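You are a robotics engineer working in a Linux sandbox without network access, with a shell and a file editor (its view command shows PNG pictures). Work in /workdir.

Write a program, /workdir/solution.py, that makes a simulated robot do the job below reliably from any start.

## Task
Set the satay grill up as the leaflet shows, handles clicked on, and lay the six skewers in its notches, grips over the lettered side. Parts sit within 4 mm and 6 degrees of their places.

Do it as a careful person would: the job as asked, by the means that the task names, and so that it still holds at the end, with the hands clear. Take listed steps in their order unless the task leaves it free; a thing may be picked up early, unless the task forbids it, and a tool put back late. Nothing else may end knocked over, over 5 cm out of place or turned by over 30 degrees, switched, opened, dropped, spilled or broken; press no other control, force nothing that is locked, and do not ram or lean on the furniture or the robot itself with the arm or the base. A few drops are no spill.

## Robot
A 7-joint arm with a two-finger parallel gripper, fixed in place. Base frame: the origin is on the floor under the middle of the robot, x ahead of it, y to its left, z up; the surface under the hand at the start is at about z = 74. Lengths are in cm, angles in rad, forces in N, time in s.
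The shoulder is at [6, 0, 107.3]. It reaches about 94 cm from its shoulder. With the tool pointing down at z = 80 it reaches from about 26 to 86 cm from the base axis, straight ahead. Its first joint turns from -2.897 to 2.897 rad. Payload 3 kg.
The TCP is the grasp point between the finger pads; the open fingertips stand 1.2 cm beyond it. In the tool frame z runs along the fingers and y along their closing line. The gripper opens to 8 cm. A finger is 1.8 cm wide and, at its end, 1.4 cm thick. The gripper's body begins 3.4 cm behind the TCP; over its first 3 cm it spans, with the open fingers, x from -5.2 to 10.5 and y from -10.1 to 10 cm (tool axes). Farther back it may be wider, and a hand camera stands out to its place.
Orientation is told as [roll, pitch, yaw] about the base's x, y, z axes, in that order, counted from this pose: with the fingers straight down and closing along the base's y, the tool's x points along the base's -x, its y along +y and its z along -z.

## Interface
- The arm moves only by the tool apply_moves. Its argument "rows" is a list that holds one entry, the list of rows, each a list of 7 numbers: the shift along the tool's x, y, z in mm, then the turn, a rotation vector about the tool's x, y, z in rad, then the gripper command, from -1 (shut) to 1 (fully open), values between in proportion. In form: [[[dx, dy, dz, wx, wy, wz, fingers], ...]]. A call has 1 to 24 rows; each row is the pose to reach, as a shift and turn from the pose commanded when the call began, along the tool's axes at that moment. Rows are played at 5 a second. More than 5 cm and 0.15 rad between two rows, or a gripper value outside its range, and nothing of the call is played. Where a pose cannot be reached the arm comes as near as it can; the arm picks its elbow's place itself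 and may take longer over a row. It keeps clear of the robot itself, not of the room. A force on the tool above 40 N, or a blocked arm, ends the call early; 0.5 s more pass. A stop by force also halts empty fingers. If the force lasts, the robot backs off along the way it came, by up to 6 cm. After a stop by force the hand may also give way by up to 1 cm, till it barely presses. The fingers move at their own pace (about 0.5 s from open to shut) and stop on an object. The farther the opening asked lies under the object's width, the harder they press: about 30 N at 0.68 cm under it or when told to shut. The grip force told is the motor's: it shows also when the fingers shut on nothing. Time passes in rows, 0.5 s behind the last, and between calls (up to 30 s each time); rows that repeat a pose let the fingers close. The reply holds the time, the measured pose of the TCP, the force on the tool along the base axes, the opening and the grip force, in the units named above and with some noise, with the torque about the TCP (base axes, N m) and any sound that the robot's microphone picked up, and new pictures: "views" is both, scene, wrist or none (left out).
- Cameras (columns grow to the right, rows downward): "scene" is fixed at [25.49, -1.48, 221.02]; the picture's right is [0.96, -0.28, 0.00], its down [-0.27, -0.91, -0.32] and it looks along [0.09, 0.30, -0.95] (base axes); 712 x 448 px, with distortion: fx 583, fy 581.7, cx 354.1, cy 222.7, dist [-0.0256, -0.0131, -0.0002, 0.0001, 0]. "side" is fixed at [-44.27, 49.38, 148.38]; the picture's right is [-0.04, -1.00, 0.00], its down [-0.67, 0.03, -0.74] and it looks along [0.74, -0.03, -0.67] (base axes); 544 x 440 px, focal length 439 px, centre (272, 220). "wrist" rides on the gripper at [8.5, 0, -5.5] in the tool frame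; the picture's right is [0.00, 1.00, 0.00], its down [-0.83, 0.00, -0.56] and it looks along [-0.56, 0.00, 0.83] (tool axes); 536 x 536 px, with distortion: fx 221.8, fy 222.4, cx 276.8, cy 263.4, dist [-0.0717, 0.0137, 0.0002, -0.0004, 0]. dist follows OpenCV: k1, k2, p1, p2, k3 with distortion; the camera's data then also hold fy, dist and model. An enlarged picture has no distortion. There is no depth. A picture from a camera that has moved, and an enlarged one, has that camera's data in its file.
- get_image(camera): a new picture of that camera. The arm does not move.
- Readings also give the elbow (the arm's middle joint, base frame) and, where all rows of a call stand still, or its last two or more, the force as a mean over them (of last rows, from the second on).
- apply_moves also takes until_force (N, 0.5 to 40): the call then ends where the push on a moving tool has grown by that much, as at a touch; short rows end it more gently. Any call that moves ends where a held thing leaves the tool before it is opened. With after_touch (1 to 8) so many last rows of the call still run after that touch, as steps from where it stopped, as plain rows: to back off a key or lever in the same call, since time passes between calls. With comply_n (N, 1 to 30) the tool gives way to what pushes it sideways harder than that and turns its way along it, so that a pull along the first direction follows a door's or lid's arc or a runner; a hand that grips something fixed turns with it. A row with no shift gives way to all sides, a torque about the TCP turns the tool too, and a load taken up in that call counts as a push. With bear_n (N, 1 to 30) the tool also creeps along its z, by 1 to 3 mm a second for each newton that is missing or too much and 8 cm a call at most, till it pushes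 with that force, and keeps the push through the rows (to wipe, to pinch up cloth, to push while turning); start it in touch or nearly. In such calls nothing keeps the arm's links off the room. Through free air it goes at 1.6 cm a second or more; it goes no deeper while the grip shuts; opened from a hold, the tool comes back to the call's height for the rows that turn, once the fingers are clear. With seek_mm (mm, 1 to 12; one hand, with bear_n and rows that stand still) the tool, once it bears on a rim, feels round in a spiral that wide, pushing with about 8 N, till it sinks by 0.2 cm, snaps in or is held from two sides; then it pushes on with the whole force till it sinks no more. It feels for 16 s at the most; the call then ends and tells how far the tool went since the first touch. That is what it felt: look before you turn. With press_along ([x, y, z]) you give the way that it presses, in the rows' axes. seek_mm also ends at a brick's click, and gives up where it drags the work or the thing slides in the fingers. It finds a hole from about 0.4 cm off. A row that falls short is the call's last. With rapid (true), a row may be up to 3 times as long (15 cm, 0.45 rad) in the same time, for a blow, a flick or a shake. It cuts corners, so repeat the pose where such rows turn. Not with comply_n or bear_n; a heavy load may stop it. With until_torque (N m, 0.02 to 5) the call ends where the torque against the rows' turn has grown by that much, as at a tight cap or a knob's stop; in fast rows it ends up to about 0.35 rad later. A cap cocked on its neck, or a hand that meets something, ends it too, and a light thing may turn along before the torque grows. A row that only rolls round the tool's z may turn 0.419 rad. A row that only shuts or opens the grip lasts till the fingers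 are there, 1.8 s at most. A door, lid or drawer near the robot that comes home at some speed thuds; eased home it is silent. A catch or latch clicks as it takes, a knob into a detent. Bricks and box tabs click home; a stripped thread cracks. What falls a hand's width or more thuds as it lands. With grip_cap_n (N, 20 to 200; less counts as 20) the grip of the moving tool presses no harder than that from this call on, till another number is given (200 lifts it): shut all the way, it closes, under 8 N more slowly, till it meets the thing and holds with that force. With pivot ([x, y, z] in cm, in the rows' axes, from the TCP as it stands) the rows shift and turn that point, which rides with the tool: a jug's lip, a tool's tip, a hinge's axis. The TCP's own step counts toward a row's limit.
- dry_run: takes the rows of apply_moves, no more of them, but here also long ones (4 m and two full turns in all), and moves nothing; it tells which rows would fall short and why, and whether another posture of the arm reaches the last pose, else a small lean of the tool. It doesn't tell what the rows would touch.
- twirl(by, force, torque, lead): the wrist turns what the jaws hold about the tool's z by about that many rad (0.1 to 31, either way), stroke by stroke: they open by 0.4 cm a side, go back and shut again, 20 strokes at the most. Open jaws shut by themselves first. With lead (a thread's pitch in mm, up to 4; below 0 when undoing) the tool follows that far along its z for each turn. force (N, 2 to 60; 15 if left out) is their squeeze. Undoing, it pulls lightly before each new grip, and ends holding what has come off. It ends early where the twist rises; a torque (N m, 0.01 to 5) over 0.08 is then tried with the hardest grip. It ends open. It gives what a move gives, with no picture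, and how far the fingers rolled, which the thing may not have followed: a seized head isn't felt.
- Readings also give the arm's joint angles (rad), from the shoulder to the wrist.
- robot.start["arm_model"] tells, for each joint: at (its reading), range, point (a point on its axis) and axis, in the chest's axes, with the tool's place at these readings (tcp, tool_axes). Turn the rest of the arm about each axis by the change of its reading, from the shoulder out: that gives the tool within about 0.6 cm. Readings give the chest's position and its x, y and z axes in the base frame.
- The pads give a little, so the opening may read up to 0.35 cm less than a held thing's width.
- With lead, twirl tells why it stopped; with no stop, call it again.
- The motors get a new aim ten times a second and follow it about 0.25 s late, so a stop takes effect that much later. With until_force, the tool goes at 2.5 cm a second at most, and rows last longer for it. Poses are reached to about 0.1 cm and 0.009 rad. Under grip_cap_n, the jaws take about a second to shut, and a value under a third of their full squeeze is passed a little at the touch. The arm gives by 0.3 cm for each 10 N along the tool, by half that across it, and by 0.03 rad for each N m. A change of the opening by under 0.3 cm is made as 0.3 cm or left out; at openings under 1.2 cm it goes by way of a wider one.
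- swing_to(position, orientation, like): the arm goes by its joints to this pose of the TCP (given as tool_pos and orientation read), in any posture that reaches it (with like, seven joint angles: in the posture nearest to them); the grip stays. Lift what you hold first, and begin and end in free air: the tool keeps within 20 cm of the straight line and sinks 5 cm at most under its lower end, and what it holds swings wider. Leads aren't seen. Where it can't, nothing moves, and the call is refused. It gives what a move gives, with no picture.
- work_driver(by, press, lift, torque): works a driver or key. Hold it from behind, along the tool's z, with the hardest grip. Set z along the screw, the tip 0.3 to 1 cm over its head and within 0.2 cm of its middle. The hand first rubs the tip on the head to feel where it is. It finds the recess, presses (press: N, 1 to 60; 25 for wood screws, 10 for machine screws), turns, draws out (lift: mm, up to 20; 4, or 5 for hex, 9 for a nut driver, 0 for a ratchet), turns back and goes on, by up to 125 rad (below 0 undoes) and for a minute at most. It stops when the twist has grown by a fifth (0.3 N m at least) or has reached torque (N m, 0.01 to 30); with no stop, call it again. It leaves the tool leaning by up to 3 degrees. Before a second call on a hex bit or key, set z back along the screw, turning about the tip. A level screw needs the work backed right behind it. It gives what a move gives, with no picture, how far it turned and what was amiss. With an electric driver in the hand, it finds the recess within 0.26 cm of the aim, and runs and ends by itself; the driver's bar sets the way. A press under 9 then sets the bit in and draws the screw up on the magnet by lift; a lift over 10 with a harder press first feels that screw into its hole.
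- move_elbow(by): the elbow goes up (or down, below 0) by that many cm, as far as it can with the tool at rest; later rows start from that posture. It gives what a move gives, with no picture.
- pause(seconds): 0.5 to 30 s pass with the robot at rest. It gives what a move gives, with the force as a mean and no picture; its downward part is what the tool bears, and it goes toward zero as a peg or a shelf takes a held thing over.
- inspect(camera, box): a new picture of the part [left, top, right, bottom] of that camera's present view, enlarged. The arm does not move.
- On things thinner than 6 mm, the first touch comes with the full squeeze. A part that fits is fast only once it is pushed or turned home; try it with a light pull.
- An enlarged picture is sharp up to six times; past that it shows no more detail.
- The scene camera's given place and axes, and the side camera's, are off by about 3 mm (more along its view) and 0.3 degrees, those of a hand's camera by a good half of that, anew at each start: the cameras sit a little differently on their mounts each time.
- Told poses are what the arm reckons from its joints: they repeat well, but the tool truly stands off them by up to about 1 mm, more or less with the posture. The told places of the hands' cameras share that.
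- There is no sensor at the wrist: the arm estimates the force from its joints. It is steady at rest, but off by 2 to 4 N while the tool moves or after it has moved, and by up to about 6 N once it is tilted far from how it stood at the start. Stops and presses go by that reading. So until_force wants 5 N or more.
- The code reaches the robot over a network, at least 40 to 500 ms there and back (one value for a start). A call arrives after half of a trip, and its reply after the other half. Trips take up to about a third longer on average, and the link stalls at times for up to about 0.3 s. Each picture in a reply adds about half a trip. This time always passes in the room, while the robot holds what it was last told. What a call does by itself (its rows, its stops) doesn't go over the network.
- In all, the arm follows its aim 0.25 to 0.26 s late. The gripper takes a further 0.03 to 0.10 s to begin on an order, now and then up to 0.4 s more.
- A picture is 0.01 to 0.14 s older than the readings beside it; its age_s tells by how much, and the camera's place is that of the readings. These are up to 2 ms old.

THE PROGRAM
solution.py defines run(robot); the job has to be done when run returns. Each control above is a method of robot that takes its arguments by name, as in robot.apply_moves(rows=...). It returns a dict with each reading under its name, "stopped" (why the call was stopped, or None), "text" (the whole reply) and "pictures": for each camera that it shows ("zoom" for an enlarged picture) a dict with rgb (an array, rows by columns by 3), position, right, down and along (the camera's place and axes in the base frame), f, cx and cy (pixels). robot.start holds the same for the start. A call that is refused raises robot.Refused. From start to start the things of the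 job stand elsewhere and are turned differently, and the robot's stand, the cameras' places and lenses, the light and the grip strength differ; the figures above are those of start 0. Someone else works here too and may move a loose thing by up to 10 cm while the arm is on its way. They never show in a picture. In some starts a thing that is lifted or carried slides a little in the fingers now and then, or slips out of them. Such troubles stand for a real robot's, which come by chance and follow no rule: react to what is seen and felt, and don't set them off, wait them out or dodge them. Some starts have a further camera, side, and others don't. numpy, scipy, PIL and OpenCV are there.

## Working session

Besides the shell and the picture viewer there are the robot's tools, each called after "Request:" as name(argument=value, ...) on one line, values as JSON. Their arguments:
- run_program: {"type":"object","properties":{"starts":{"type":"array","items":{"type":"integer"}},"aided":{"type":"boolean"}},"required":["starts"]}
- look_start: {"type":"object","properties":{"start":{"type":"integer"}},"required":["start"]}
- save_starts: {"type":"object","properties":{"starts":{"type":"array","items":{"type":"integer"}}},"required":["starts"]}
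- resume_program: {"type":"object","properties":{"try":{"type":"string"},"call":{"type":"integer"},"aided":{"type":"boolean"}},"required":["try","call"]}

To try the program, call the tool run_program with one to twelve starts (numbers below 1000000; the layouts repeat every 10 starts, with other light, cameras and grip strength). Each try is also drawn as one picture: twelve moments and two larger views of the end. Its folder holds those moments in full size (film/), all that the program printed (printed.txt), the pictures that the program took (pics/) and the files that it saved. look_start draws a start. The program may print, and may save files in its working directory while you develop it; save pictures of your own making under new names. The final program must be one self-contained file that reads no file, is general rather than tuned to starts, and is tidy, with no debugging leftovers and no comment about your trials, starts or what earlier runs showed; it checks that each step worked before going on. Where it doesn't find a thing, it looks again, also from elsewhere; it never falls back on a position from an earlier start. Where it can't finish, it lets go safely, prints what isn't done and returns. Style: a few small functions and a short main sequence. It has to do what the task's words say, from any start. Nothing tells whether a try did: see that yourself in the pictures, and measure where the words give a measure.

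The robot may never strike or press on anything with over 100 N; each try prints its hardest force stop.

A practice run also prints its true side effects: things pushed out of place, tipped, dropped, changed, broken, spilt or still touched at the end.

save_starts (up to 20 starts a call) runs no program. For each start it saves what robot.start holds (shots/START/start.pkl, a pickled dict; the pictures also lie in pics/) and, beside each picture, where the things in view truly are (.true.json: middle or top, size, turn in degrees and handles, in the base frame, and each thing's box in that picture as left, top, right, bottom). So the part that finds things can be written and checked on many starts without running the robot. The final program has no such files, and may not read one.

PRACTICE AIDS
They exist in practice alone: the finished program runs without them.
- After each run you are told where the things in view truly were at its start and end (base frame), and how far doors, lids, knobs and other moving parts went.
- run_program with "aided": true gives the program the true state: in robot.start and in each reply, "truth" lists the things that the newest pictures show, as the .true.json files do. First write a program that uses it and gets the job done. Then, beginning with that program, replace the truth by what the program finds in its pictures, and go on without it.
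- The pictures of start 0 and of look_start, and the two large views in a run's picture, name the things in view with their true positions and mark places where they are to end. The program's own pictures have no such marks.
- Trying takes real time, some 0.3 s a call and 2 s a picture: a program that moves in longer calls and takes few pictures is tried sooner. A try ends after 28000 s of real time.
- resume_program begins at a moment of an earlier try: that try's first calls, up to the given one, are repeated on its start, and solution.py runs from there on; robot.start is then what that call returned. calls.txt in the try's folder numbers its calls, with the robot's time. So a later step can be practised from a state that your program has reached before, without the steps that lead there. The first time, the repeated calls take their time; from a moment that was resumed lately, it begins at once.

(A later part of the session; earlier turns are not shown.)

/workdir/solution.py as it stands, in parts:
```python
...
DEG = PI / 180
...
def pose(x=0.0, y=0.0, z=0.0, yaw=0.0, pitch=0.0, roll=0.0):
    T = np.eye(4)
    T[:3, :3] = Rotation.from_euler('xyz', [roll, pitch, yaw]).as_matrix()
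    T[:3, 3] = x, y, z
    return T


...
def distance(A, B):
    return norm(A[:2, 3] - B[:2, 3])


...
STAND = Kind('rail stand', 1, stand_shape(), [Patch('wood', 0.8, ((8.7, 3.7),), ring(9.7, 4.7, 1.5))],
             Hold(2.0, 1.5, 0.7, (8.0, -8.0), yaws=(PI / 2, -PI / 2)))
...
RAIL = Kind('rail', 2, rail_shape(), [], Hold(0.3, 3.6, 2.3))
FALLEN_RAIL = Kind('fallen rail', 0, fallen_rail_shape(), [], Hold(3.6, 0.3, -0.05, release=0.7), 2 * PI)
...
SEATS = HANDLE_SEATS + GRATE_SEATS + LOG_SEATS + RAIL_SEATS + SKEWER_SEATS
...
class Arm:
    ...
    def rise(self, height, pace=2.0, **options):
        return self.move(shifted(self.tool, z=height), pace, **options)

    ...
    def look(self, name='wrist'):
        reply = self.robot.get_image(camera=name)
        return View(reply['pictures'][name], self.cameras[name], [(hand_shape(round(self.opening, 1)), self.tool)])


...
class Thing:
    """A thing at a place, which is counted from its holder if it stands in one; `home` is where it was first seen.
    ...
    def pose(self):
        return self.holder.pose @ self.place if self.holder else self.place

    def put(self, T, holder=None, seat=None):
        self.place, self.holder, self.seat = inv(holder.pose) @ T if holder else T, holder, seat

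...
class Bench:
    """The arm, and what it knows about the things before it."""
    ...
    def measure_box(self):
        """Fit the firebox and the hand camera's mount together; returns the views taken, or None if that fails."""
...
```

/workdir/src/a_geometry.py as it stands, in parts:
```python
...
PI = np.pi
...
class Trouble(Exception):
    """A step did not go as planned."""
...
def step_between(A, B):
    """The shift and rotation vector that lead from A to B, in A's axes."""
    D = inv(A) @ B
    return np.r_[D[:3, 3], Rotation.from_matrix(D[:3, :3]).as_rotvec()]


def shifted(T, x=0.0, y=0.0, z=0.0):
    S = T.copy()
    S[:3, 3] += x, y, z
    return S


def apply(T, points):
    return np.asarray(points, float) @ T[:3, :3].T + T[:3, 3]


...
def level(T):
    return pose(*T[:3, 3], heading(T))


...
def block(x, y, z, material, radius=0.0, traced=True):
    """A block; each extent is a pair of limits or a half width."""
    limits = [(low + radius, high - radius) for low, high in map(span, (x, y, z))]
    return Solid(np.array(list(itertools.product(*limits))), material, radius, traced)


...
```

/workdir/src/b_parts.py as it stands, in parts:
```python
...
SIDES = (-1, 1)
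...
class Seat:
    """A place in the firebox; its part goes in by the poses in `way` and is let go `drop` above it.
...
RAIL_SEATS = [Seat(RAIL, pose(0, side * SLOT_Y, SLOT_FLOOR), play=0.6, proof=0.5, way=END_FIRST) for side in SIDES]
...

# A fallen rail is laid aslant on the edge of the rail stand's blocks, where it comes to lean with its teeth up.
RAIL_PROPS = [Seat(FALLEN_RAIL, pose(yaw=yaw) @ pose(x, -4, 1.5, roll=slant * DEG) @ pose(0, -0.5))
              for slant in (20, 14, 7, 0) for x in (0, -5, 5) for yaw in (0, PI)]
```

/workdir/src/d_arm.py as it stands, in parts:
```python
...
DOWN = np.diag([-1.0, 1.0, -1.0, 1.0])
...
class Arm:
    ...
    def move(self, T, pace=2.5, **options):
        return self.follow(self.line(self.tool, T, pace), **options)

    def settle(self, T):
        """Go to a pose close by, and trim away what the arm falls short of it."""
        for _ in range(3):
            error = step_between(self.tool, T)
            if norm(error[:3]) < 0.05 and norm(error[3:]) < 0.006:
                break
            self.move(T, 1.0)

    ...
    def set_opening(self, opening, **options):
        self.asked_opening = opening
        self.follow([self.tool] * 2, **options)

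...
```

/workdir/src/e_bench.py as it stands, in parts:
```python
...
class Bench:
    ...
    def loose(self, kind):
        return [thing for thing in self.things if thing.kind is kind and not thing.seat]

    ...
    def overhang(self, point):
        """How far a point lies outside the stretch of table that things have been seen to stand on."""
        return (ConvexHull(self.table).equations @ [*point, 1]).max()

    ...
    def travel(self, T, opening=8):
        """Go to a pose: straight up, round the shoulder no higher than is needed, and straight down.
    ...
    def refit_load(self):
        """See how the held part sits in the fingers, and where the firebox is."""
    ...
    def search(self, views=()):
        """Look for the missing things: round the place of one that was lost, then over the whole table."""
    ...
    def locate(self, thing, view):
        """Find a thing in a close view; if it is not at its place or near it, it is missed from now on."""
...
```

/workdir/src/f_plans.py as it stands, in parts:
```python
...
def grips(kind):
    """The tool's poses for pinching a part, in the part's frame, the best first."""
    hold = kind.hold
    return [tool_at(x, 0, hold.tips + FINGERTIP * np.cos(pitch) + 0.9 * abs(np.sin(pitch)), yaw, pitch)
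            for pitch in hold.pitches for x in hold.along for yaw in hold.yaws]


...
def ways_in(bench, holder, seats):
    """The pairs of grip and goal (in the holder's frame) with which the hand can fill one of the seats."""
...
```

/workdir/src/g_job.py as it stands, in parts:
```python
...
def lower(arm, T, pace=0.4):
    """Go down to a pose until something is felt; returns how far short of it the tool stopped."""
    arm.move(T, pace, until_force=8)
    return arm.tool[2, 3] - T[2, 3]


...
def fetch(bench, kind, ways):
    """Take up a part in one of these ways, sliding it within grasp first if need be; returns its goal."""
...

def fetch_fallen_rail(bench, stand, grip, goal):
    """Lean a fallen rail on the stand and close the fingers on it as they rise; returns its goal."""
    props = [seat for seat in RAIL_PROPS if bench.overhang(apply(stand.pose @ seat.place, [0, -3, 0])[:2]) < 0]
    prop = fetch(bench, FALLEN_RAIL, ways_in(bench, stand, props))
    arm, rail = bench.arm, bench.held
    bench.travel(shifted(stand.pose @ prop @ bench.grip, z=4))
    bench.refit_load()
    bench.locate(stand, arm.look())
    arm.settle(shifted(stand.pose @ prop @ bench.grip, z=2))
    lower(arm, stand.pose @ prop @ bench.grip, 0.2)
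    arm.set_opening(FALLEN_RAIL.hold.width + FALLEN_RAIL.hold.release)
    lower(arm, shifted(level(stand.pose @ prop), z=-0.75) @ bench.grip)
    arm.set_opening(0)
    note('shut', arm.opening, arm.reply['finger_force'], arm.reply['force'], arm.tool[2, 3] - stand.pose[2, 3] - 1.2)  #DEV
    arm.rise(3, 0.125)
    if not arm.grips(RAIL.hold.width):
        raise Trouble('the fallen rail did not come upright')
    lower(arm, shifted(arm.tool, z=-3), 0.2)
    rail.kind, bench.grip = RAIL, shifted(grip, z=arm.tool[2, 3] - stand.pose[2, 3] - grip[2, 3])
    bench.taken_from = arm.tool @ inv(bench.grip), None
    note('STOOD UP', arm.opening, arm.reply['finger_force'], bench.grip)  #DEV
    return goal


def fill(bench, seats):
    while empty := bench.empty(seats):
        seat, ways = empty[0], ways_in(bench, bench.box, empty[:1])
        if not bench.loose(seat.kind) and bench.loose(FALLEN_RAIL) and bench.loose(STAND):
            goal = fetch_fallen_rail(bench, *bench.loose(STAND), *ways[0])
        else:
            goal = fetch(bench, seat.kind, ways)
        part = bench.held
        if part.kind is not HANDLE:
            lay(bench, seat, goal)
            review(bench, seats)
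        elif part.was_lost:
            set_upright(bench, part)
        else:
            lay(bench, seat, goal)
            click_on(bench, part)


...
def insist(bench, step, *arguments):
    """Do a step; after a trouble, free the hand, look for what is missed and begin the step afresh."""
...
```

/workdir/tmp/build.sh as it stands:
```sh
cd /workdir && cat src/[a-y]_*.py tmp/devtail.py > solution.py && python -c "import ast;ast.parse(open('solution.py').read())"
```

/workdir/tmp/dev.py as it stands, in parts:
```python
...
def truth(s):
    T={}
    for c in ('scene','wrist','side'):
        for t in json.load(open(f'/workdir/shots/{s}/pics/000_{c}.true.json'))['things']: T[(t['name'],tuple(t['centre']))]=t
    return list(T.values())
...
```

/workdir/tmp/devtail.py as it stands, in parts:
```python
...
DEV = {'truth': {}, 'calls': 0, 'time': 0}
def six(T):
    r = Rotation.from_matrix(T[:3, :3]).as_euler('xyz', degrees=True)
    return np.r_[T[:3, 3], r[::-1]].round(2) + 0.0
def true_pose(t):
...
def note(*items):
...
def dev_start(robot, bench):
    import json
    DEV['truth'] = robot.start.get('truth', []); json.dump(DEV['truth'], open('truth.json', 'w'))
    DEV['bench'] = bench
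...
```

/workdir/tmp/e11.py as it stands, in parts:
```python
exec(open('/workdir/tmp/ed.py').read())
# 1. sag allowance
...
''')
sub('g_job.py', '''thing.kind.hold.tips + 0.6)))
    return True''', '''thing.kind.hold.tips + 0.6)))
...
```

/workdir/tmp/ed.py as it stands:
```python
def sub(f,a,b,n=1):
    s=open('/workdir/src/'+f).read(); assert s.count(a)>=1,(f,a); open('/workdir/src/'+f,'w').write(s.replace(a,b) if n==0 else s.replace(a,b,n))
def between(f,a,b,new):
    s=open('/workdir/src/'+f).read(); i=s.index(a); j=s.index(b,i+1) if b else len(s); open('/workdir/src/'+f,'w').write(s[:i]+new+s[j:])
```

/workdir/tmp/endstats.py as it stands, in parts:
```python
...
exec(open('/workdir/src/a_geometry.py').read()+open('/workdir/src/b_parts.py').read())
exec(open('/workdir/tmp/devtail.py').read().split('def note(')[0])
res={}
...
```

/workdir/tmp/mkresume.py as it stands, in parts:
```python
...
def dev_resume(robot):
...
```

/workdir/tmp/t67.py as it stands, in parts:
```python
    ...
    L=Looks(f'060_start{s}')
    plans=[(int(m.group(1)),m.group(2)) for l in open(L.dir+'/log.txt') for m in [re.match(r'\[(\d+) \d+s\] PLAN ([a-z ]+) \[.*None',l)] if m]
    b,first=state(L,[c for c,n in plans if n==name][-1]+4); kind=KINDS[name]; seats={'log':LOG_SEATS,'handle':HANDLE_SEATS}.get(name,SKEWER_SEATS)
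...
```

View /workdir/tmp/a.png

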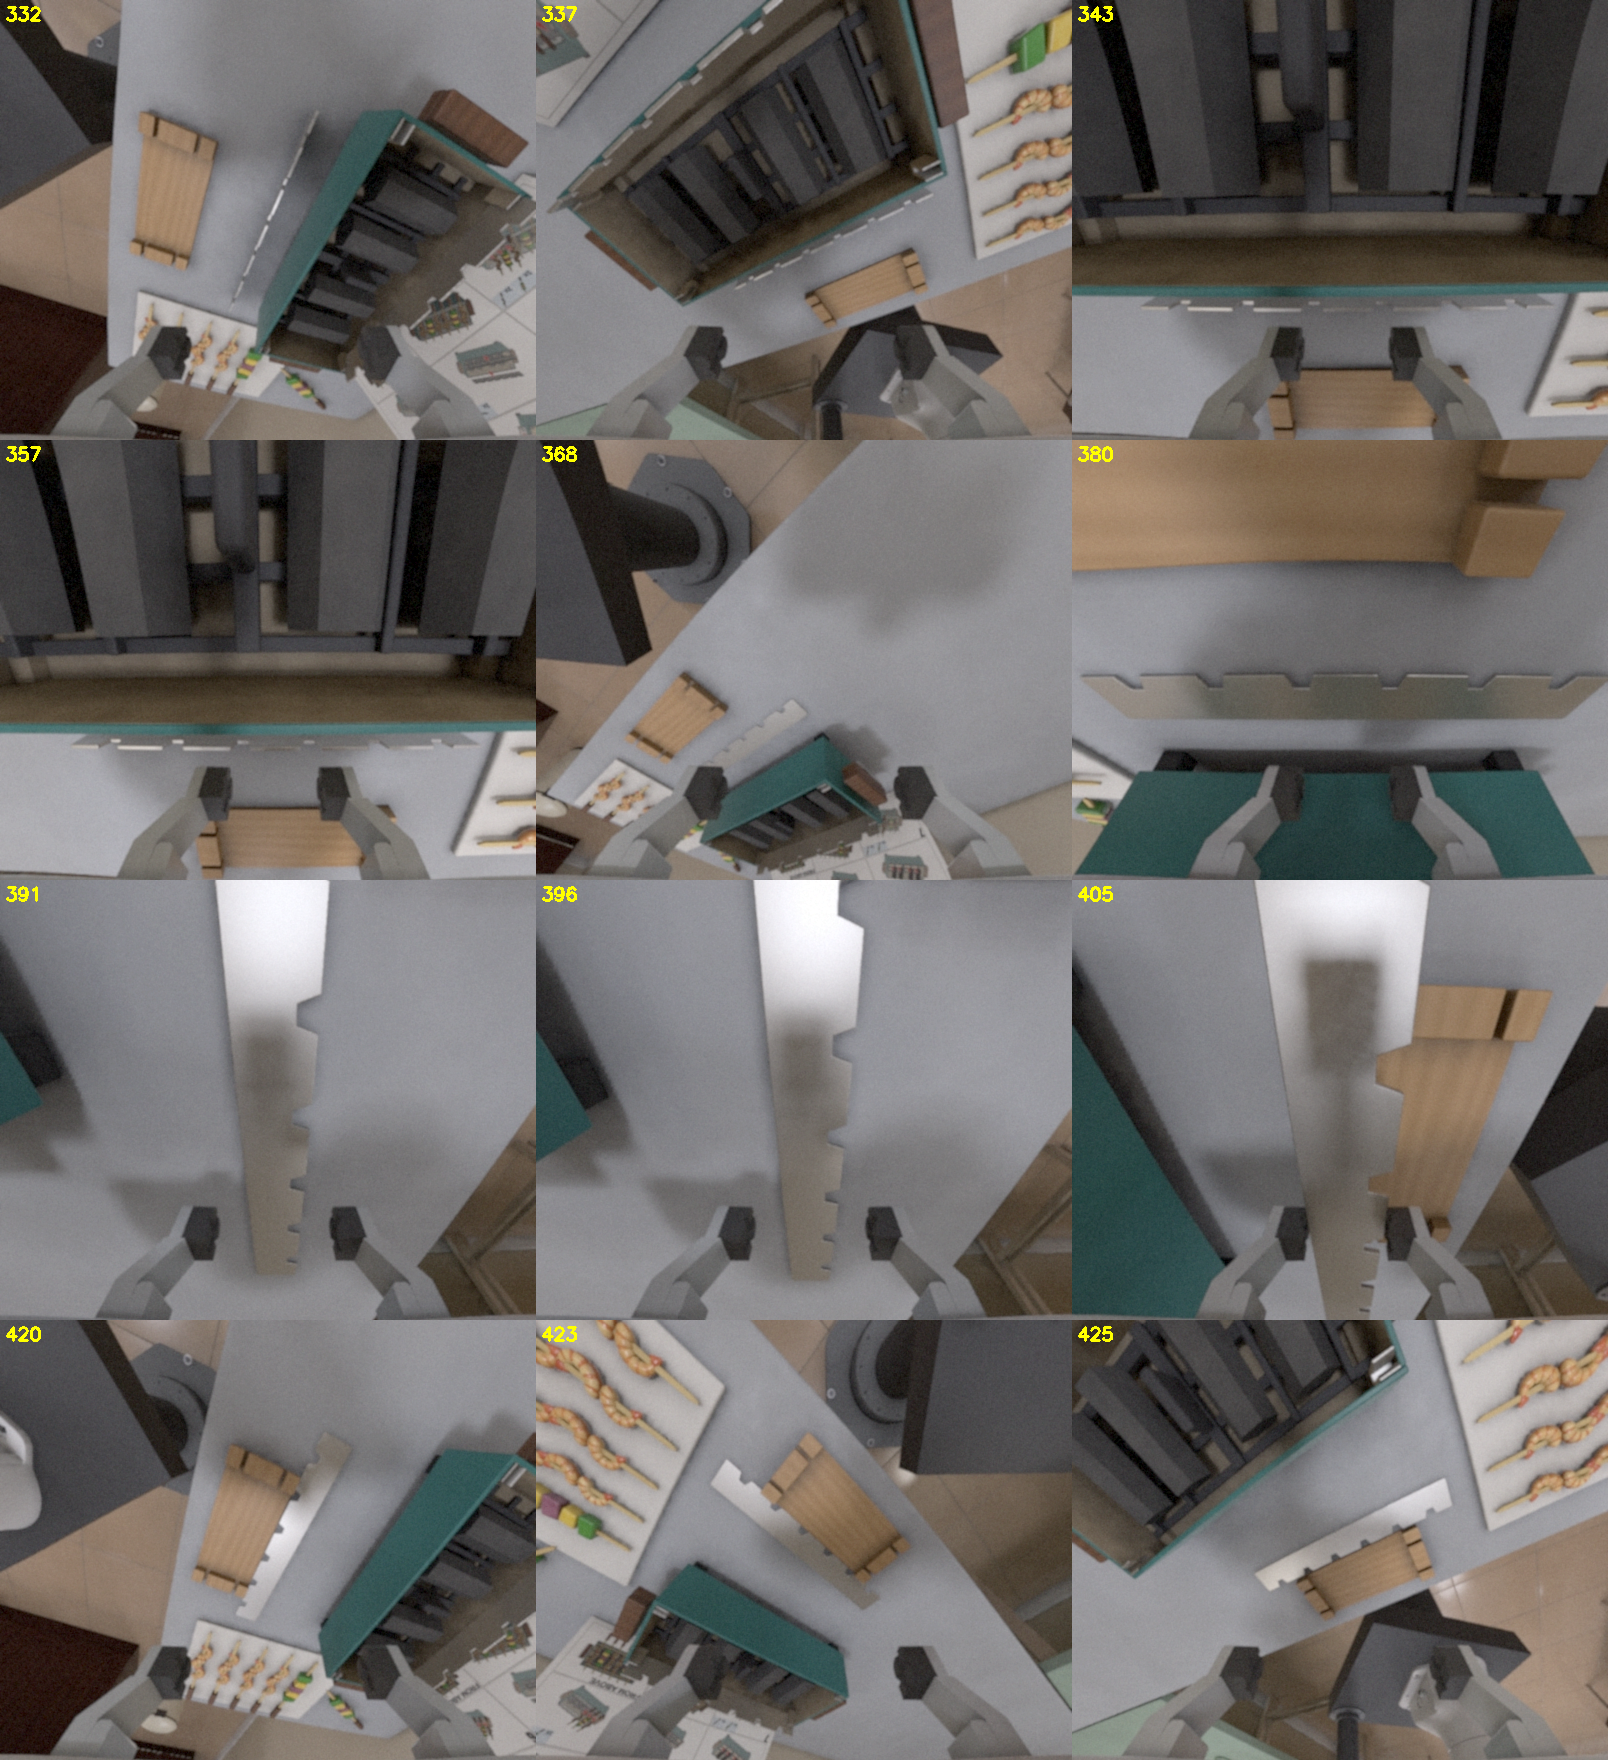

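```bash
cd /workdir; grep -H -E "STOOD UP|did not come upright|was not felt|no fallen rail" runs/*/log.txt | sed -E 's/runs\///; s/\/log.txt//' | cut -c1-110 | awk '{k=$1" "$3" "$4" "$5" "$6; if(k!=p)print; p=k}' | tail -40; echo; python - <<'E'
import glob,re,collections
C=collections.Counter()
for f in sorted(glob.glob('/workdir/runs/0[3-6]*/log.txt')):
    kind=None; L=open(f).read().split('\n')
    for i,l in enumerate(L):
        m=re.search(r'\] pinch ([a-z ]+?) -?\d',l)
        if m: kind=m[1]; t0=int(re.search(r' (\d+)s\]',l)[1]); c0=int(l[1:].split()[0])
        m=re.search(r'reply stopped in row (\d+): the held thing left',l)
        if m and 'FORCED' not in ''.join(L[i-2:i+2]): C[kind.split()[-1]]+=1; print(f.split('/')[3][:3]+f.split('/')[3][9:],kind.split()[-1],'call+%d'%(int(l[1:].split()[0])-c0),'row',m[1],end='; ')
print(C)
E
```

```text
032_start48:[20 598s] TROUBLE the fallen rail did not come upright
032_start48:[28 615s] TROUBLE no fallen rail can be reached
032_start48:[28 615s] STOPPED no fallen rail can be reached
033_start48:[0 0s] TROUBLE no fallen rail can be reached
033_start48:[0 0s] STOPPED no fallen rail can be reached
034_start48:[22 598s] STOOD UP 0.080 0.100 [0. 0. 3.44 180. 0. 180.]
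034_start48:[22 598s] TROUBLE the fallen rail did not come upright
034_start48:[75 716s] STOOD UP 0.000 20.200 [0. 0. 3.46 180. 0. 180.]
034_start48:[75 716s] TROUBLE the fallen rail did not come upright
034_start48:[121 820s] STOOD UP 0.280 25.900 [0. 0. 3.43 180. 0. 180.]
036_start48:[19 599s] STOOD UP 1.150 17.500 [0. 0. 2.68 180. 0. 180.]
036_start48:[19 599s] TROUBLE the fallen rail did not come upright
036_start48:[55 662s] STOOD UP 0.000 0.000 [0. 0. 1.59 180. 0. 180.]
036_start48:[55 662s] TROUBLE the fallen rail did not come upright
036_start48:[67 685s] TROUBLE no fallen rail was found
036_start48:[72 691s] TROUBLE no fallen rail was found
036_start48:[77 697s] TROUBLE no fallen rail was found
036_start48:[82 703s] TROUBLE no fallen rail was found
037_start48:[24 601s] STOOD UP 0.000 19.900 [0. 0. 3.31 180. 0. 180.]
037_start48:[24 601s] TROUBLE the fallen rail did not come upright
037_start48:[67 662s] STOOD UP 0.000 18.200 [0. 0. 3.41 180. 0. 180.]
037_start48:[67 662s] TROUBLE the fallen rail did not come upright
037_start48:[104 720s] STOOD UP 0.280 26.000 [0. 0. 4.33 180. 0. 180.]
037_start48:[150 779s] STOOD UP 0.280 25.600 [0. 0. 3.51 180. 0. 180.]
037_start48:[183 822s] STOOD UP 0.280 26.100 [0. 0. 4.26 180. 0. 180.]
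038_start48:[18 595s] STOOD UP 0.280 26.000 [0. 0. 3.91 180. 0. 180.]
038_start48:[41 621s] TROUBLE no fallen rail can be reached
038_start48:[46 627s] TROUBLE no fallen rail can be reached
038_start48:[51 634s] TROUBLE no fallen rail can be reached
038_start48:[56 640s] TROUBLE no fallen rail can be reached
044_start33:[94 189s] TROUBLE the edge of the handle was not felt
059_start134:[299 546s] TROUBLE the fallen rail did not come upright
059_start134:[308 568s] TROUBLE no fallen rail can be reached
059_start134:[315 617s] TROUBLE no fallen rail can be reached
059_start134:[322 667s] TROUBLE no fallen rail can be reached
059_start134:[329 716s] TROUBLE no fallen rail can be reached
059_start134:[339 802s] TROUBLE no fallen rail can be reached
059_start134:[346 820s] TROUBLE no fallen rail can be reached
059_start134:[346 820s] STOPPED no fallen rail can be reached
059_start137:[392 671s] TROUBLE the fallen rail did not come upright

03448 rail call+9 row 5; 03748 rail call+1 row 4; 03748 rail call+2 row 4; 03848 rail call+3 row 1; 03980 handle call+1 row 3; 03980 log call+2 row 5; 03982 skewer call+1 row 4; 03986 log call+2 row 11; 03988 log call+2 row 11; 03988 log call+2 row 10; 03988 skewer call+1 row 3; 040101 skewer call+2 row 11; 04092 grate call+1 row 3; 04092 log call+1 row 3; 04092 rail call+1 row 3; 04094 log call+2 row 11; 04095 handle call+2 row 1; 04099 skewer call+1 row 3; 04525 handle call+3 row 4; 04526 handle call+1 row 3; 04528 handle call+2 row 1; 04528 handle call+3 row 2; 04621 handle call+1 row 3; 04625 handle call+2 row 1; 04625 handle call+1 row 3; 050104 skewer call+1 row 3; 050106 log call+1 row 3; 050108 log call+1 row 3; 050112 log call+1 row 3; 05095 skewer call+2 row 13; 05095 skewer call+2 row 6; 05095 skewer call+2 row 7; 057114 log call+2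 row 5; 057116 log call+1 row 3; 05795 grate call+1 row 5; 05821 rail call+1 row 3; 059132 skewer call+1 row 3; 059137 handle call+1 row 3; 060142 skewer call+1 row 3; 060142 skewer call+1 row 3; 060144 log call+1 row 3; 060146 log call+2 row 6; 060148 log call+1 row 3; 060148 skewer call+2 row 6; 060150 log call+2 row 10; 064153 log call+2 row 3; 064153 skewer call+2 row 4; 064159 handle call+1 row 3; 064160 log call+1 row 3; Counter({'log': 17, 'skewer': 13, 'handle': 11, 'rail': 6, 'grate': 2})
```

```bash
cd /workdir; sed -n 1,58p src/b_parts.py; sed -n 84,86p runs/066_start319/calls.txt; grep -n -E "^(30[0-9]|35[0-9]) " runs/066_start319/calls.txt | tr '\n' ';'
```

```text
# ---------------------------------------------------------------- the kit

# The firebox: origin on the table, x along it, the lettered side towards -y.
TABLE = 74.0
LENGTH, WIDTH, WALL, FLOOR, RIM = 14.5, 7.3, 0.4, 2.0, 10.0
TAB, PEG_TOP, PEG_X, PEG_Y = 6.45, 7.85, 16.26, 2.4
LEDGE, SLOT_FLOOR, SLOT_Y = 4.2, 8.2, 6.32
NOTCHES = 4.5 * (np.arange(6) - 2.5)
NOTCH_FLOOR = 2.7
SIDES = (-1, 1)
STAND_SLOTS = [pose(0, 2.2 * side, 0.5) for side in SIDES]
BOARD_SIZE = (12.3, 15.3, 0.8)


def firebox_shape():
    solids = []
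    for side in SIDES:
        for x, y in ((LENGTH, (side * (WIDTH - WALL), side * WIDTH)), ((side * (LENGTH - WALL), side * LENGTH), WIDTH)):
            solids += [block(x, y, (RIM - 0.02, RIM), 'teal'), block(x, y, (FLOOR, RIM - 0.02), 'lining', traced=False)]
        solids += [block(LENGTH, (side * (WIDTH - 0.02), side * WIDTH), (FLOOR, RIM), 'teal'),
                   block((side * (LENGTH - 0.02), side * LENGTH), WIDTH, (FLOOR, RIM), 'teal'),
                   block((side * LENGTH, side * 17.5), 3.5, (TAB - 0.3, TAB), 'steel', traced=False)]
        solids += [block((side * 12.7, side * (LENGTH - WALL)), (end * 5.8, end * (WIDTH - WALL)), (7.7, RIM + 0.2),
                         'steel', traced=False) for end in SIDES]
    return Shape(solids + [block(LENGTH, WIDTH, (FLOOR, FLOOR + 1), 'lining', traced=False)], 0.8)


def grate_shape():
    bars = [block((x - 0.35, x + 0.35), 13.8, (0, 0.6), 'black', 0.05) for x in (-5.0, -1.67, 1.67, 5.0)]
    ribs = [block(5.4, (y - half, y + half), (0, 1.35), 'black', 0.1)
            for y, half in ((-11.9, 0.3), (-6.6, 0.3), (0, 0.55), (6.6, 0.3), (11.9, 0.3))]
    return Shape(bars + ribs + [block(2.0, 0.5, (1.0, 4.5), 'black', 0.2)], 0.7)


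def rail_shape():
    solids = [block(13.95, 0.15, (0, NOTCH_FLOOR), 'steel')]
    for left, right in zip(np.r_[-14.67, NOTCHES], np.r_[NOTCHES, 14.67]):
        tooth = [(max(left + 0.4, -13.95), NOTCH_FLOOR), (left + 0.72, 3.6), (right - 0.72, 3.6),
                 (min(right - 0.4, 13.95), NOTCH_FLOOR)]
        solids += [prism(tooth, 1, 0.15, 'steel'), block((left + 0.72, right - 0.72), 0.15, (3.59, 3.6), 'steel')]
    return Shape(solids + [block((x - 0.4, x + 0.4), 0.15, (2.69, NOTCH_FLOOR), 'steel') for x in NOTCHES])


def fallen_rail_shape():
    """The rail lying flat, its teeth towards +y."""
    return Shape([Solid(apply(pose(0, -1.8, 0.15, roll=-PI / 2), solid.corners), 'sheet') for solid in rail_shape().solids])


def skewer_shape(food_width, food_height):
    """Origin on the stick in the middle of the food, x towards the tip."""
    point = [(8.4, -0.28), (8.4, 0.28), (9.2, 0.1), (9.2, -0.1)]
    return Shape([block((-13.88, -9.25), 0.68, 0.58, 'brown', 0.25), block((-9.25, 8.4), 0.28, 0.1, 'bamboo'),
                  prism(point, 2, 0.1, 'bamboo'), block(5.15, food_width / 2, food_height / 2, 'food', traced=False)], 0.3)


@lru_cache(64)
84 161.5 s apply_moves
85 162.5 s apply_moves
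86 166.3 s apply_moves
300:300 468.7 s apply_moves;301:301 468.8 s get_image;302:302 500.8 s apply_moves;303:303 501.7 s apply_moves;304:304 501.8 s get_image;305:305 503.3 s apply_moves;306:306 503.4 s get_image;307:307 505.1 s apply_moves;308:308 508.6 s apply_moves;309:309 510.0 s apply_moves;350:350 618.9 s apply_moves;351:351 619.0 s get_image;352:352 620.2 s apply_moves;353:353 621.3 s apply_moves;354:354 621.4 s get_image;355:355 622.8 s apply_moves;356:356 622.9 s get_image;357:357 623.9 s apply_moves;358:358 624.7 s apply_moves;359:359 625.9 s apply_moves;
```

```bash
cd /workdir; cat >> tmp/devtail.py <<'E'
def dev_adopt(robot):
    """Build the state afresh in the middle of a job: the box by sight, the rest from the truth."""
    class R: start = dict(robot.start, pictures={'wrist': 0, 'scene': 0}, arm_model={'point': [0, [6.0, 0, 0]]}, **{'chest position': [0, 0, 107.3]})
    b = Bench(R); b.arm.robot = robot; b.arm.reply = robot.pause(seconds=0.5); dev_start(robot, b)
    b.arm.asked_opening = 8; b.arm.rise(25); b.arm.look('scene'); tr = DEV['truth']
    b.box.put([true_pose(t)[1] for t in tr if 'firebox' in t['name']][0]); b.things, b.centre = [b.box], b.box.pose[:3, 3].copy()
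    views = b.measure_box()
    for t in tr:
        kind, T = true_pose(t)
        seat = [s for s in SEATS if s.kind is kind and distance(b.box.pose @ s.place, T) < 1]
        if seat:
            b.things.append(Thing(kind, seat[0].place, b.box, seat[0]))
            b.missing = [m for m in b.missing if m is not next((m for m in b.missing if m.kind is kind), None)]
    b.search(views)
    b.things = [t for t in b.things if t.kind is not RAIL or t.seat]
    note('ADOPTED', [t.kind.name for t in b.things], [t.kind.name for t in b.missing])
    return b
def dev_rails(arm, tag):
    r = arm.robot.get_image(camera='side'); DEV['calls'] += 1
    note(tag, 'opening', arm.opening, 'force', arm.reply['finger_force'], [(t['centre'], t['yaw'], t['tilt']) for t in r['truth'] if 'rail' in t['name'] and t['centre'][2] < 82])
E
cat > tmp/x12.py <<'E'
def run(robot):
    bench = dev_adopt(robot)
    t = [t for t in DEV['truth'] if 'rail' in t['name'] and t['centre'][2] < 82][0]; note(t)
    rail = Thing(FALLEN_RAIL, pose(*t['centre'][:2], 74, t['yaw'] * DEG), was_lost=True); bench.missing.append(rail); bench.search()
    note([(t.kind.name, six(t.pose)) for t in bench.things if t.kind in (STAND, FALLEN_RAIL, RAIL)])
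    bench.arm.look()
E
sh tmp/build.sh; cat tmp/x12.py >> solution.py
```

```text
(no output)
```

Request:
resume_program(try="066_start319", call=356, aided=true)

```text
start 319: the program ran to its end; ended at 764 s after 51 calls; force stops 0; side effects: none; picture: runs/067_start319/film.png
truly, at the start (base frame, cm): grill firebox middle [39.6, 45.7, 79.1], turned 137.0 degrees; fire grate middle [15.9, 58.4, 76.2], turned 41.0 degrees; charcoal log middle [-11.6, 60.9, 75.7], turned 38.0 degrees; charcoal log middle [-1.9, 75.0, 75.7], turned 41.0 degrees; charcoal log middle [35.2, 78.9, 75.7], turned 78.0 degrees; charcoal log middle [17.1, 80.9, 75.7], turned -49.0 degrees; notched rail middle [23.8, 24.9, 76.3], turned -44.0 degrees; notched rail middle [26.9, 28.0, 76.3], turned -44.0 degrees; shrimp skewer middle [46.9, 5.8, 75.5], turned 45.0 degrees; vegetable skewer middle [61.2, 20.3, 75.6], turned 45.0 degrees; shrimp skewer middle [50.5, 9.4, 75.5], turned 45.0 degrees; shrimp skewer middle [54.0, 13.0, 75.5], turned 45.0 degrees; vegetable skewer middle [75.8, 29.5, 74.9], turned 101.0 degrees; shrimp skewer middle [57.6, 16.7, 75.5], turned 45.0 degrees; grill handle middle [6.2, 63.3, 75.2], turned 143.0 degrees; grill handle middle [21.5, 41.7, 75.2], turned -137.0 degrees
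truly, at the end (base frame, cm): grill firebox middle [39.6, 45.7, 79.1], turned 137.0 degrees; fire grate middle [39.7, 45.7, 80.4], turned 137.0 degrees; charcoal log middle [46.4, 39.2, 80.5], turned -43.0 degrees; charcoal log middle [32.9, 52.2, 80.5], turned 137.0 degrees; charcoal log middle [36.6, 48.4, 80.5], turned 136.0 degrees; charcoal log middle [42.3, 43.1, 80.5], turned 137.0 degrees; notched rail middle [43.8, 50.4, 84.0], turned -43.0 degrees; notched rail middle [14.7, 46.2, 74.1], turned -43.0 degrees; shrimp skewer middle [46.9, 5.8, 75.5], turned 45.0 degrees; vegetable skewer middle [61.2, 20.3, 75.6], turned 45.0 degrees; shrimp skewer middle [50.5, 9.4, 75.5], turned 45.0 degrees; shrimp skewer middle [54.0, 13.0, 75.5], turned 45.0 degrees; vegetable skewer middle [75.8, 29.5, 74.9], turned 101.0 degrees; shrimp skewer middle [57.6, 16.7, 75.5], turned 45.0 degrees; grill handle middle [51.4, 34.5, 81.7], turned -44.0 degrees; grill handle middle [27.7, 56.9, 81.7], turned -43.0 degrees
```

```bash
cd /workdir; d=$(ls -d runs/* | tail -1); echo $d; cut -c1-330 $d/log.txt | grep -v -E "trial|sits|finds|seen" | head -50; tail -3 $d/calls.txt; tail -5 $d/printed.txt
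```

```text
runs/067_start319
[14 648s] rough box [39.63 45.74 74.11 136.97 0. 0.] s=0.41 n=1067 err=[0. 0. 0.1 0.] firebox
[16 651s] reply at [44.62 51.05 87.03 51.08 -0.17 -179.71] off [0.18 0.04 -0.72 0. 0. -0.] F [-2.5, -3.2, 15.3] q [0.8 0.54 0.13 1.87 -0.1 0.74 -3.05]
[17 652s] reply stopped in row 5: the force on the tool changed by as much as was asked; the commanded pose now lies on the row's line, as far along as the tool got at [44.55 51.01 87.03 51.08 -0.17 -179.77] off [-0.07 -0.04 -2. -0. -0. -0.] F [-1.4, -1.2, 1.2] q [0.79 0.53 0.14 1.87 -0.1 0.74 -3.05]
[17 652s] box [39.9 46.07 75.83 137.12 0. 0.] s=0.19 n=1071 err=[0. -0.5 1.8 0.1] firebox [0.11 0.36 -0.13 0.02 0.11 -0.07]
[25 667s] ADOPTED ['firebox', 'grate', 'log', 'log', 'log', 'log', 'rail', 'handle', 'handle', 'leaflet', 'board', 'rail stand', 'shrimp skewer', 'shrimp skewer', 'shrimp skewer', 'shrimp skewer', 'vegetable skewer', 'vegetable skewer'] []
[25 667s] {'name': 'notched rail', 'centre': [14.7, 46.2, 74.1], 'size': [27.9, 0.3, 3.6], 'yaw': -43.0, 'tilt': 90, 'foot_top_z': [74.0, 74.3]}
[32 710s] RUMMAGED [15.02 48.33 75.93 -43.25 -0.01 23.94] s=0.37 n=1338 err=[-1.2 1.8 3.6 -0.2] tilt=90 rail
[32 710s] RUMMAGED [30.1 53.38 87.23 22.84 -6.99 1.3] s=0.36 n=567 fallen rail
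[49 764s] [('rail', array([44.2 , 50.7 , 84.03, 137.12, 0. , 0.])), ('rail stand', array([25.53, 26.83, 74.45, 136.98, 0.58, -8.59]))]
405 763.6 s get_image
406 763.8 s get_image
407 764.0 s get_image
```

```bash
cd /workdir; python - <<'E'
s=open('/workdir/tmp/devtail.py').read()
s=s.replace("    views = b.measure_box()\n","    b.feel_rim = lambda: 84.05; views = b.measure_box()\n")
open('/workdir/tmp/devtail.py','w').write(s)
E
sh tmp/build.sh; cat tmp/x12.py >> solution.py
```

```text
(no output)
```

Request:
resume_program(try="066_start319", call=356, aided=true)

```text
start 319: the program ran to its end; ended at 737 s after 31 calls; force stops 0; side effects: none; picture: runs/068_start319/film.png
truly, at the start (base frame, cm): grill firebox middle [39.6, 45.7, 79.1], turned 137.0 degrees; fire grate middle [15.9, 58.4, 76.2], turned 41.0 degrees; charcoal log middle [-11.6, 60.9, 75.7], turned 38.0 degrees; charcoal log middle [-1.9, 75.0, 75.7], turned 41.0 degrees; charcoal log middle [35.2, 78.9, 75.7], turned 78.0 degrees; charcoal log middle [17.1, 80.9, 75.7], turned -49.0 degrees; notched rail middle [23.8, 24.9, 76.3], turned -44.0 degrees; notched rail middle [26.9, 28.0, 76.3], turned -44.0 degrees; shrimp skewer middle [46.9, 5.8, 75.5], turned 45.0 degrees; vegetable skewer middle [61.2, 20.3, 75.6], turned 45.0 degrees; shrimp skewer middle [50.5, 9.4, 75.5], turned 45.0 degrees; shrimp skewer middle [54.0, 13.0, 75.5], turned 45.0 degrees; vegetable skewer middle [75.8, 29.5, 74.9], turned 101.0 degrees; shrimp skewer middle [57.6, 16.7, 75.5], turned 45.0 degrees; grill handle middle [6.2, 63.3, 75.2], turned 143.0 degrees; grill handle middle [21.5, 41.7, 75.2], turned -137.0 degrees
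truly, at the end (base frame, cm): grill firebox middle [39.6, 45.7, 79.1], turned 137.0 degrees; fire grate middle [39.7, 45.7, 80.4], turned 137.0 degrees; charcoal log middle [46.4, 39.2, 80.5], turned -43.0 degrees; charcoal log middle [32.9, 52.2, 80.5], turned 137.0 degrees; charcoal log middle [36.6, 48.4, 80.5], turned 136.0 degrees; charcoal log middle [42.3, 43.1, 80.5], turned 137.0 degrees; notched rail middle [43.9, 50.4, 84.0], turned -43.0 degrees; notched rail middle [14.7, 46.2, 74.1], turned -43.0 degrees; shrimp skewer middle [46.9, 5.8, 75.5], turned 45.0 degrees; vegetable skewer middle [61.2, 20.3, 75.6], turned 45.0 degrees; shrimp skewer middle [50.5, 9.4, 75.5], turned 45.0 degrees; shrimp skewer middle [54.0, 13.0, 75.5], turned 45.0 degrees; vegetable skewer middle [75.8, 29.5, 74.9], turned 101.0 degrees; shrimp skewer middle [57.6, 16.7, 75.5], turned 45.0 degrees; grill handle middle [51.4, 34.5, 81.7], turned -44.0 degrees; grill handle middle [27.7, 56.9, 81.7], turned -43.0 degrees
```

```bash
cd /workdir; d=$(ls -d runs/* | tail -1); echo $d; cut -c1-330 $d/log.txt | grep -v -E "trial|sits|finds|seen|ADOPT" | head -50; tail -3 $d/calls.txt; tail -5 $d/printed.txt; cut -c1-12 $d/looks.txt | tail -2
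```

```text
runs/068_start319
[14 648s] rough box [39.63 45.74 74.1 136.92 0. 0.] s=0.42 n=1070 err=[0. 0. 0.1 -0.1] firebox
[14 648s] box [39.62 45.75 74.05 136.72 0. 0.] s=0.46 n=1070 err=[0. 0. 0. -0.3] firebox [0.07 -0.05 -0.04 -0.02 0.03 0.03]
[22 663s] {'name': 'notched rail', 'centre': [14.7, 46.2, 74.1], 'size': [27.9, 0.3, 3.6], 'yaw': -43.0, 'tilt': 90, 'foot_top_z': [74.0, 74.3]}
[29 706s] RUMMAGED [15.42 47.94 74.7 136.69 -0.45 -24.98] s=0.40 n=1283 err=[-0.7 1.8 2.4 -0.3] tilt=90 rail
[29 706s] RUMMAGED [14.71 46.17 74.11 136.85 -0.3 -1.25] s=0.88 n=803 fallen rail
[29 706s] resting [14.7 46.17 74.06 136.88 -0.11 0.] s=0.88 n=804 fallen rail
[29 706s] [('rail', array([43.95, 50.35, 82.25, 136.72, 0. , 0.])), ('rail stand', array([25.38, 26.42, 74.07, 136.55, -0.03, 0.03])), ('fallen rail', array([14.7 , 46.17, 74.06, 136.88, -0.11, 0.]))]
385 706.2 s apply_moves
386 706.3 s get_image
387 736.5 s get_image
[29, "wrist"
[30, "wrist"
```

```bash
cd /workdir; cat > tmp/x13.py <<'E'
def run(robot):
    bench = dev_resume(robot); arm = bench.arm; arm.asked_opening = 8
    stand = bench.loose(STAND)[0]
    props = [seat for seat in RAIL_PROPS if bench.overhang(apply(stand.pose @ seat.place, [0, -3, 0])[:2]) < 0]
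    f0 = robot.pause(seconds=1.0)['force']
    prop = fetch(bench, FALLEN_RAIL, ways_in(bench, stand, props))
    note('prop', prop, 'grip', bench.grip @ DOWN)
    bench.travel(shifted(stand.pose @ prop @ bench.grip, z=4))
    note('weight', f0, robot.pause(seconds=1.0)['force'])
    bench.refit_load()
    bench.locate(stand, arm.look())
    arm.settle(shifted(stand.pose @ prop @ bench.grip, z=2))
    dev_rails(arm, 'above'); arm.look()
    lower(arm, stand.pose @ prop @ bench.grip, 0.2)
    dev_rails(arm, 'lowered'); arm.look()
    arm.set_opening(FALLEN_RAIL.hold.width + FALLEN_RAIL.hold.release)
    dev_rails(arm, 'released'); arm.look()
    lower(arm, shifted(level(stand.pose @ prop), z=-0.75) @ bench.grip)
    dev_rails(arm, 'levelled'); arm.look(); note('tool', inv(stand.pose) @ arm.tool @ DOWN)
    for o in (3.6, 3.0, 2.4, 1.8, 1.2, 0):
        arm.set_opening(o); dev_rails(arm, 'closing'); arm.look()
    arm.rise(3, 0.125); dev_rails(arm, 'risen'); arm.look()
E
python tmp/mkresume.py 068_start319 30 tmp/x13.py
```

```text
(no output)
```

Request:
resume_program(try="068_start319", call=387, aided=true)

```text
start 319: the program ran to its end; ended at 782 s after 52 calls; force stops 1, the hardest at 40 N; side effects: none; picture: runs/069_start319/film.png
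truly, at the start (base frame, cm): grill firebox middle [39.6, 45.7, 79.1], turned 137.0 degrees; fire grate middle [15.9, 58.4, 76.2], turned 41.0 degrees; charcoal log middle [-11.6, 60.9, 75.7], turned 38.0 degrees; charcoal log middle [-1.9, 75.0, 75.7], turned 41.0 degrees; charcoal log middle [35.2, 78.9, 75.7], turned 78.0 degrees; charcoal log middle [17.1, 80.9, 75.7], turned -49.0 degrees; notched rail middle [23.8, 24.9, 76.3], turned -44.0 degrees; notched rail middle [26.9, 28.0, 76.3], turned -44.0 degrees; shrimp skewer middle [46.9, 5.8, 75.5], turned 45.0 degrees; vegetable skewer middle [61.2, 20.3, 75.6], turned 45.0 degrees; shrimp skewer middle [50.5, 9.4, 75.5], turned 45.0 degrees; shrimp skewer middle [54.0, 13.0, 75.5], turned 45.0 degrees; vegetable skewer middle [75.8, 29.5, 74.9], turned 101.0 degrees; shrimp skewer middle [57.6, 16.7, 75.5], turned 45.0 degrees; grill handle middle [6.2, 63.3, 75.2], turned 143.0 degrees; grill handle middle [21.5, 41.7, 75.2], turned -137.0 degrees
truly, at the end (base frame, cm): grill firebox middle [39.6, 45.7, 79.1], turned 137.0 degrees; fire grate middle [39.7, 45.7, 80.4], turned 137.0 degrees; charcoal log middle [46.4, 39.2, 80.5], turned -43.0 degrees; charcoal log middle [32.9, 52.2, 80.5], turned 137.0 degrees; charcoal log middle [36.6, 48.4, 80.5], turned 136.0 degrees; charcoal log middle [42.3, 43.1, 80.5], turned 137.0 degrees; notched rail middle [43.9, 50.4, 84.0], turned -43.0 degrees; notched rail middle [29.3, 30.4, 74.1], turned -43.0 degrees; shrimp skewer middle [46.9, 5.8, 75.5], turned 45.0 degrees; vegetable skewer middle [61.2, 20.3, 75.6], turned 45.0 degrees; shrimp skewer middle [50.5, 9.4, 75.5], turned 45.0 degrees; shrimp skewer middle [54.0, 13.0, 75.5], turned 45.0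 degrees; vegetable skewer middle [75.8, 29.5, 74.9], turned 101.0 degrees; shrimp skewer middle [57.6, 16.7, 75.5], turned 45.0 degrees; grill handle middle [51.4, 34.5, 81.7], turned -44.0 degrees; grill handle middle [27.7, 56.9, 81.7], turned -43.0 degrees
```

```bash
cd /workdir; d=$(ls -d runs/* | tail -1); echo $d; cut -c1-230 $d/log.txt | grep -v -E "trial|sits|finds|seen|ADOPT" | head -50; tail -5 $d/printed.txt; ls $d/pics/*wrist.png | sed 's/.*\///' | tr '\n' ' '
```

```text
runs/069_start319
[0 0s] PLAN fallen rail [14.7 46.17 74.06 136.88 -0.11 0.] grip [0. 0. 1.15 0. 0. 0.] 5.200 None
[3 744s] locate [14.77 46.11 74.06 136.94 -0.11 0.] s=0.90 n=243 fallen rail
[5 746s] locate [14.74 46.13 74.06 136.89 -0.11 0.01] s=0.89 n=229 fallen rail
[11 752s] pinch fallen rail 0.011 3.550 33.600
[11 752s] prop [0. -4.5 1.5 0. 0. 0.] grip [0. 0. 1.16 0. 0. 0.]
[14 756s] weight [-0.3, -0.3, -0.5] [-1.5, -1.1, -2.2]
[15 756s] load [28.5 29.67 79.53 136.48 -0.16 -0.22] s=0.97 n=157 fallen rail moved [0.04 0. -0.01 -0.06 0.01 0.01]
[15 756s] refit box [39.68 45.81 74.05 136.74 0. 0.] s=0.98 n=27 err=[0. -0.1 0. -0.3] firebox
[16 756s] locate [25.52 26.49 74.08 136.5 -0.14 0.05] s=0.89 n=82 rail stand
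[18 760s] above opening 3.550 force 32.900 [([28.7, 29.7, 77.7], -44.0, 90)]
[21 763s] lowered opening 3.550 force 33.100 [([28.6, 29.7, 75.8], -44.0, 90)]
[24 765s] released opening 4.250 force 0.000 [([29.1, 30.3, 75.0], -45.0, 61)]
[27 766s] levelled opening 4.250 force 0.100 [([29.1, 30.3, 75.0], -45.0, 61)]
[28 766s] tool [-0.11 -4.54 1.72 0.38 0.25 -0.05]
[30 768s] closing opening 3.670 force 0.100 [([29.1, 30.3, 75.0], -45.0, 61)]
[33 770s] closing opening 3.040 force 0.400 [([29.0, 30.2, 75.0], -45.0, 61)]
[36 771s] closing opening 2.460 force 2.700 [([28.9, 30.1, 75.0], -44.0, 61)]
[39 773s] closing opening 2.110 force 9.600 [([29.0, 30.2, 75.1], -44.0, 57)]
[41 774s] reply stopped in row 1: the force on the tool passed its limit at 40 N (the readings are from after the stop); the commanded pose is now the measured one at [28.78 29.74 76.21 -43.41 -0.11 -179.08] off [0.01 -0.06 -0.06 
[42 774s] closing opening 1.990 force 0.100 [([29.3, 30.4, 74.1], -43.0, 90)]
[45 775s] closing opening 0.000 force 26.300 [([29.3, 30.4, 74.1], -43.0, 90)]
[48 781s] risen opening 0.000 force 25.500 [([29.3, 30.4, 74.1], -43.0, 90)]
433_wrist.png 439_wrist.png 441_wrist.png 452_wrist.png 453_wrist.png 456_wrist.png 459_wrist.png 462_wrist.png 465_wrist.png 468_wrist.png 471_wrist.png 474_wrist.png 477_wrist.png 480_wrist.png 484_wrist.png 487_wrist.png 
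```

```bash
cd /workdir; cp -r src old/src_v9; python - <<'E'
exec(open('/workdir/tmp/ed.py').read())
between('b_parts.py','# A fallen rail is laid aslant',None,'''# A fallen rail is leant on an end of the rail stand, teeth up, and then squeezed upright against that block.
STAND_ENDS = [pose(yaw=side * PI / 2) @ pose(x, -9) for x in (0, -2.5, 2.5) for side in SIDES]
RAIL_PROPS = [Seat(FALLEN_RAIL, end @ pose(z=1.5, roll=slant * DEG) @ pose(0, -0.8)) for slant in (16, 9, 0) for end in STAND_ENDS]
''')
between('g_job.py','def fetch_fallen_rail(','def fill(','''def lean_fallen_rail(bench, stand):
    """Lean a fallen rail on an end of the stand; returns the middle of the foot of that end."""
    props = [seat for seat in RAIL_PROPS if bench.overhang(apply(stand.pose @ seat.place, [0, -2, 0])[:2]) < 1]
    prop = fetch(bench, FALLEN_RAIL, ways_in(bench, stand, props))
    arm, hold = bench.arm, FALLEN_RAIL.hold
    bench.travel(shifted(stand.pose @ prop @ bench.grip, z=4))
    bench.refit_load()
    bench.locate(stand, arm.look())
    arm.settle(shifted(stand.pose @ prop @ bench.grip, z=2))
    lower(arm, stand.pose @ prop @ bench.grip, 0.2)
    arm.set_opening(hold.width + hold.release)
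    dev_rails(arm, 'released'); note('prop', prop)  #DEV
    return stand.pose @ min(STAND_ENDS, key=lambda end: distance(end, prop))


def fetch_fallen_rail(bench, stand, grip):
    """Squeeze a leaning rail upright against the stand's end block, and take it with that grip."""
    end = lean_fallen_rail(bench, stand)
    arm, rail = bench.arm, bench.held
    clamp, upright = end @ pose(0, 0.85, 0.68) @ level(bench.grip @ DOWN) @ DOWN, end @ pose(0, -0.15)
    arm.move(shifted(clamp, z=1.6), 0.5)
    arm.set_opening(8)
    dev_rails(arm, 'opened')  #DEV
    lower(arm, clamp, 0.2)
    arm.set_opening(0, grip_cap_n=20)
    dev_rails(arm, 'clamped'); arm.look()  #DEV
    arm.set_opening(arm.opening + 0.5)
    arm.rise(1.6, 0.4)
    dev_rails(arm, 'risen')  #DEV
    rail.kind, bench.grip = RAIL, min((grip, pose(yaw=PI) @ grip), key=lambda G: norm(step_between(upright @ G, arm.tool)[3:]))
    arm.move(upright @ bench.grip, 0.4)
    arm.set_opening(0, grip_cap_n=RAIL.hold.force)
    dev_rails(arm, 'pinched'); arm.look()  #DEV
    if not arm.grips(RAIL.hold.width):
        raise Trouble('the fallen rail did not come upright')
    bench.grip, bench.taken_from = grip, (arm.tool @ inv(grip), None)
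    note('STOOD UP', arm.opening, arm.reply['finger_force'], bench.grip)  #DEV


''')
sub('g_job.py',"goal = fetch_fallen_rail(bench, *bench.loose(STAND), *ways[0])","grip, goal = ways[0]\n            fetch_fallen_rail(bench, *bench.loose(STAND), grip)")
E
grep -n "def level" -A6 src/a_geometry.py; grep -n "def distance" -A4 src/a_geometry.py
cat > tmp/x14.py <<'E'
def run(robot):
    bench = dev_resume(robot); arm = bench.arm; arm.asked_opening = 8
    try: insist(bench, fill, RAIL_SEATS)
    except Trouble as t: note('STOPPED', t)
E
python tmp/mkresume.py 068_start319 30 tmp/x14.py
```

```text
62:def level(T):
63-    return pose(*T[:3, 3], heading(T))
64-
65-
66-def wrap(angle):
67-    return (angle + PI) % (2 * PI) - PI
68-
74:def distance(A, B):
75-    return norm(A[:2, 3] - B[:2, 3])
76-
77-
78-# ---------------------------------------------------------------- shapes
```

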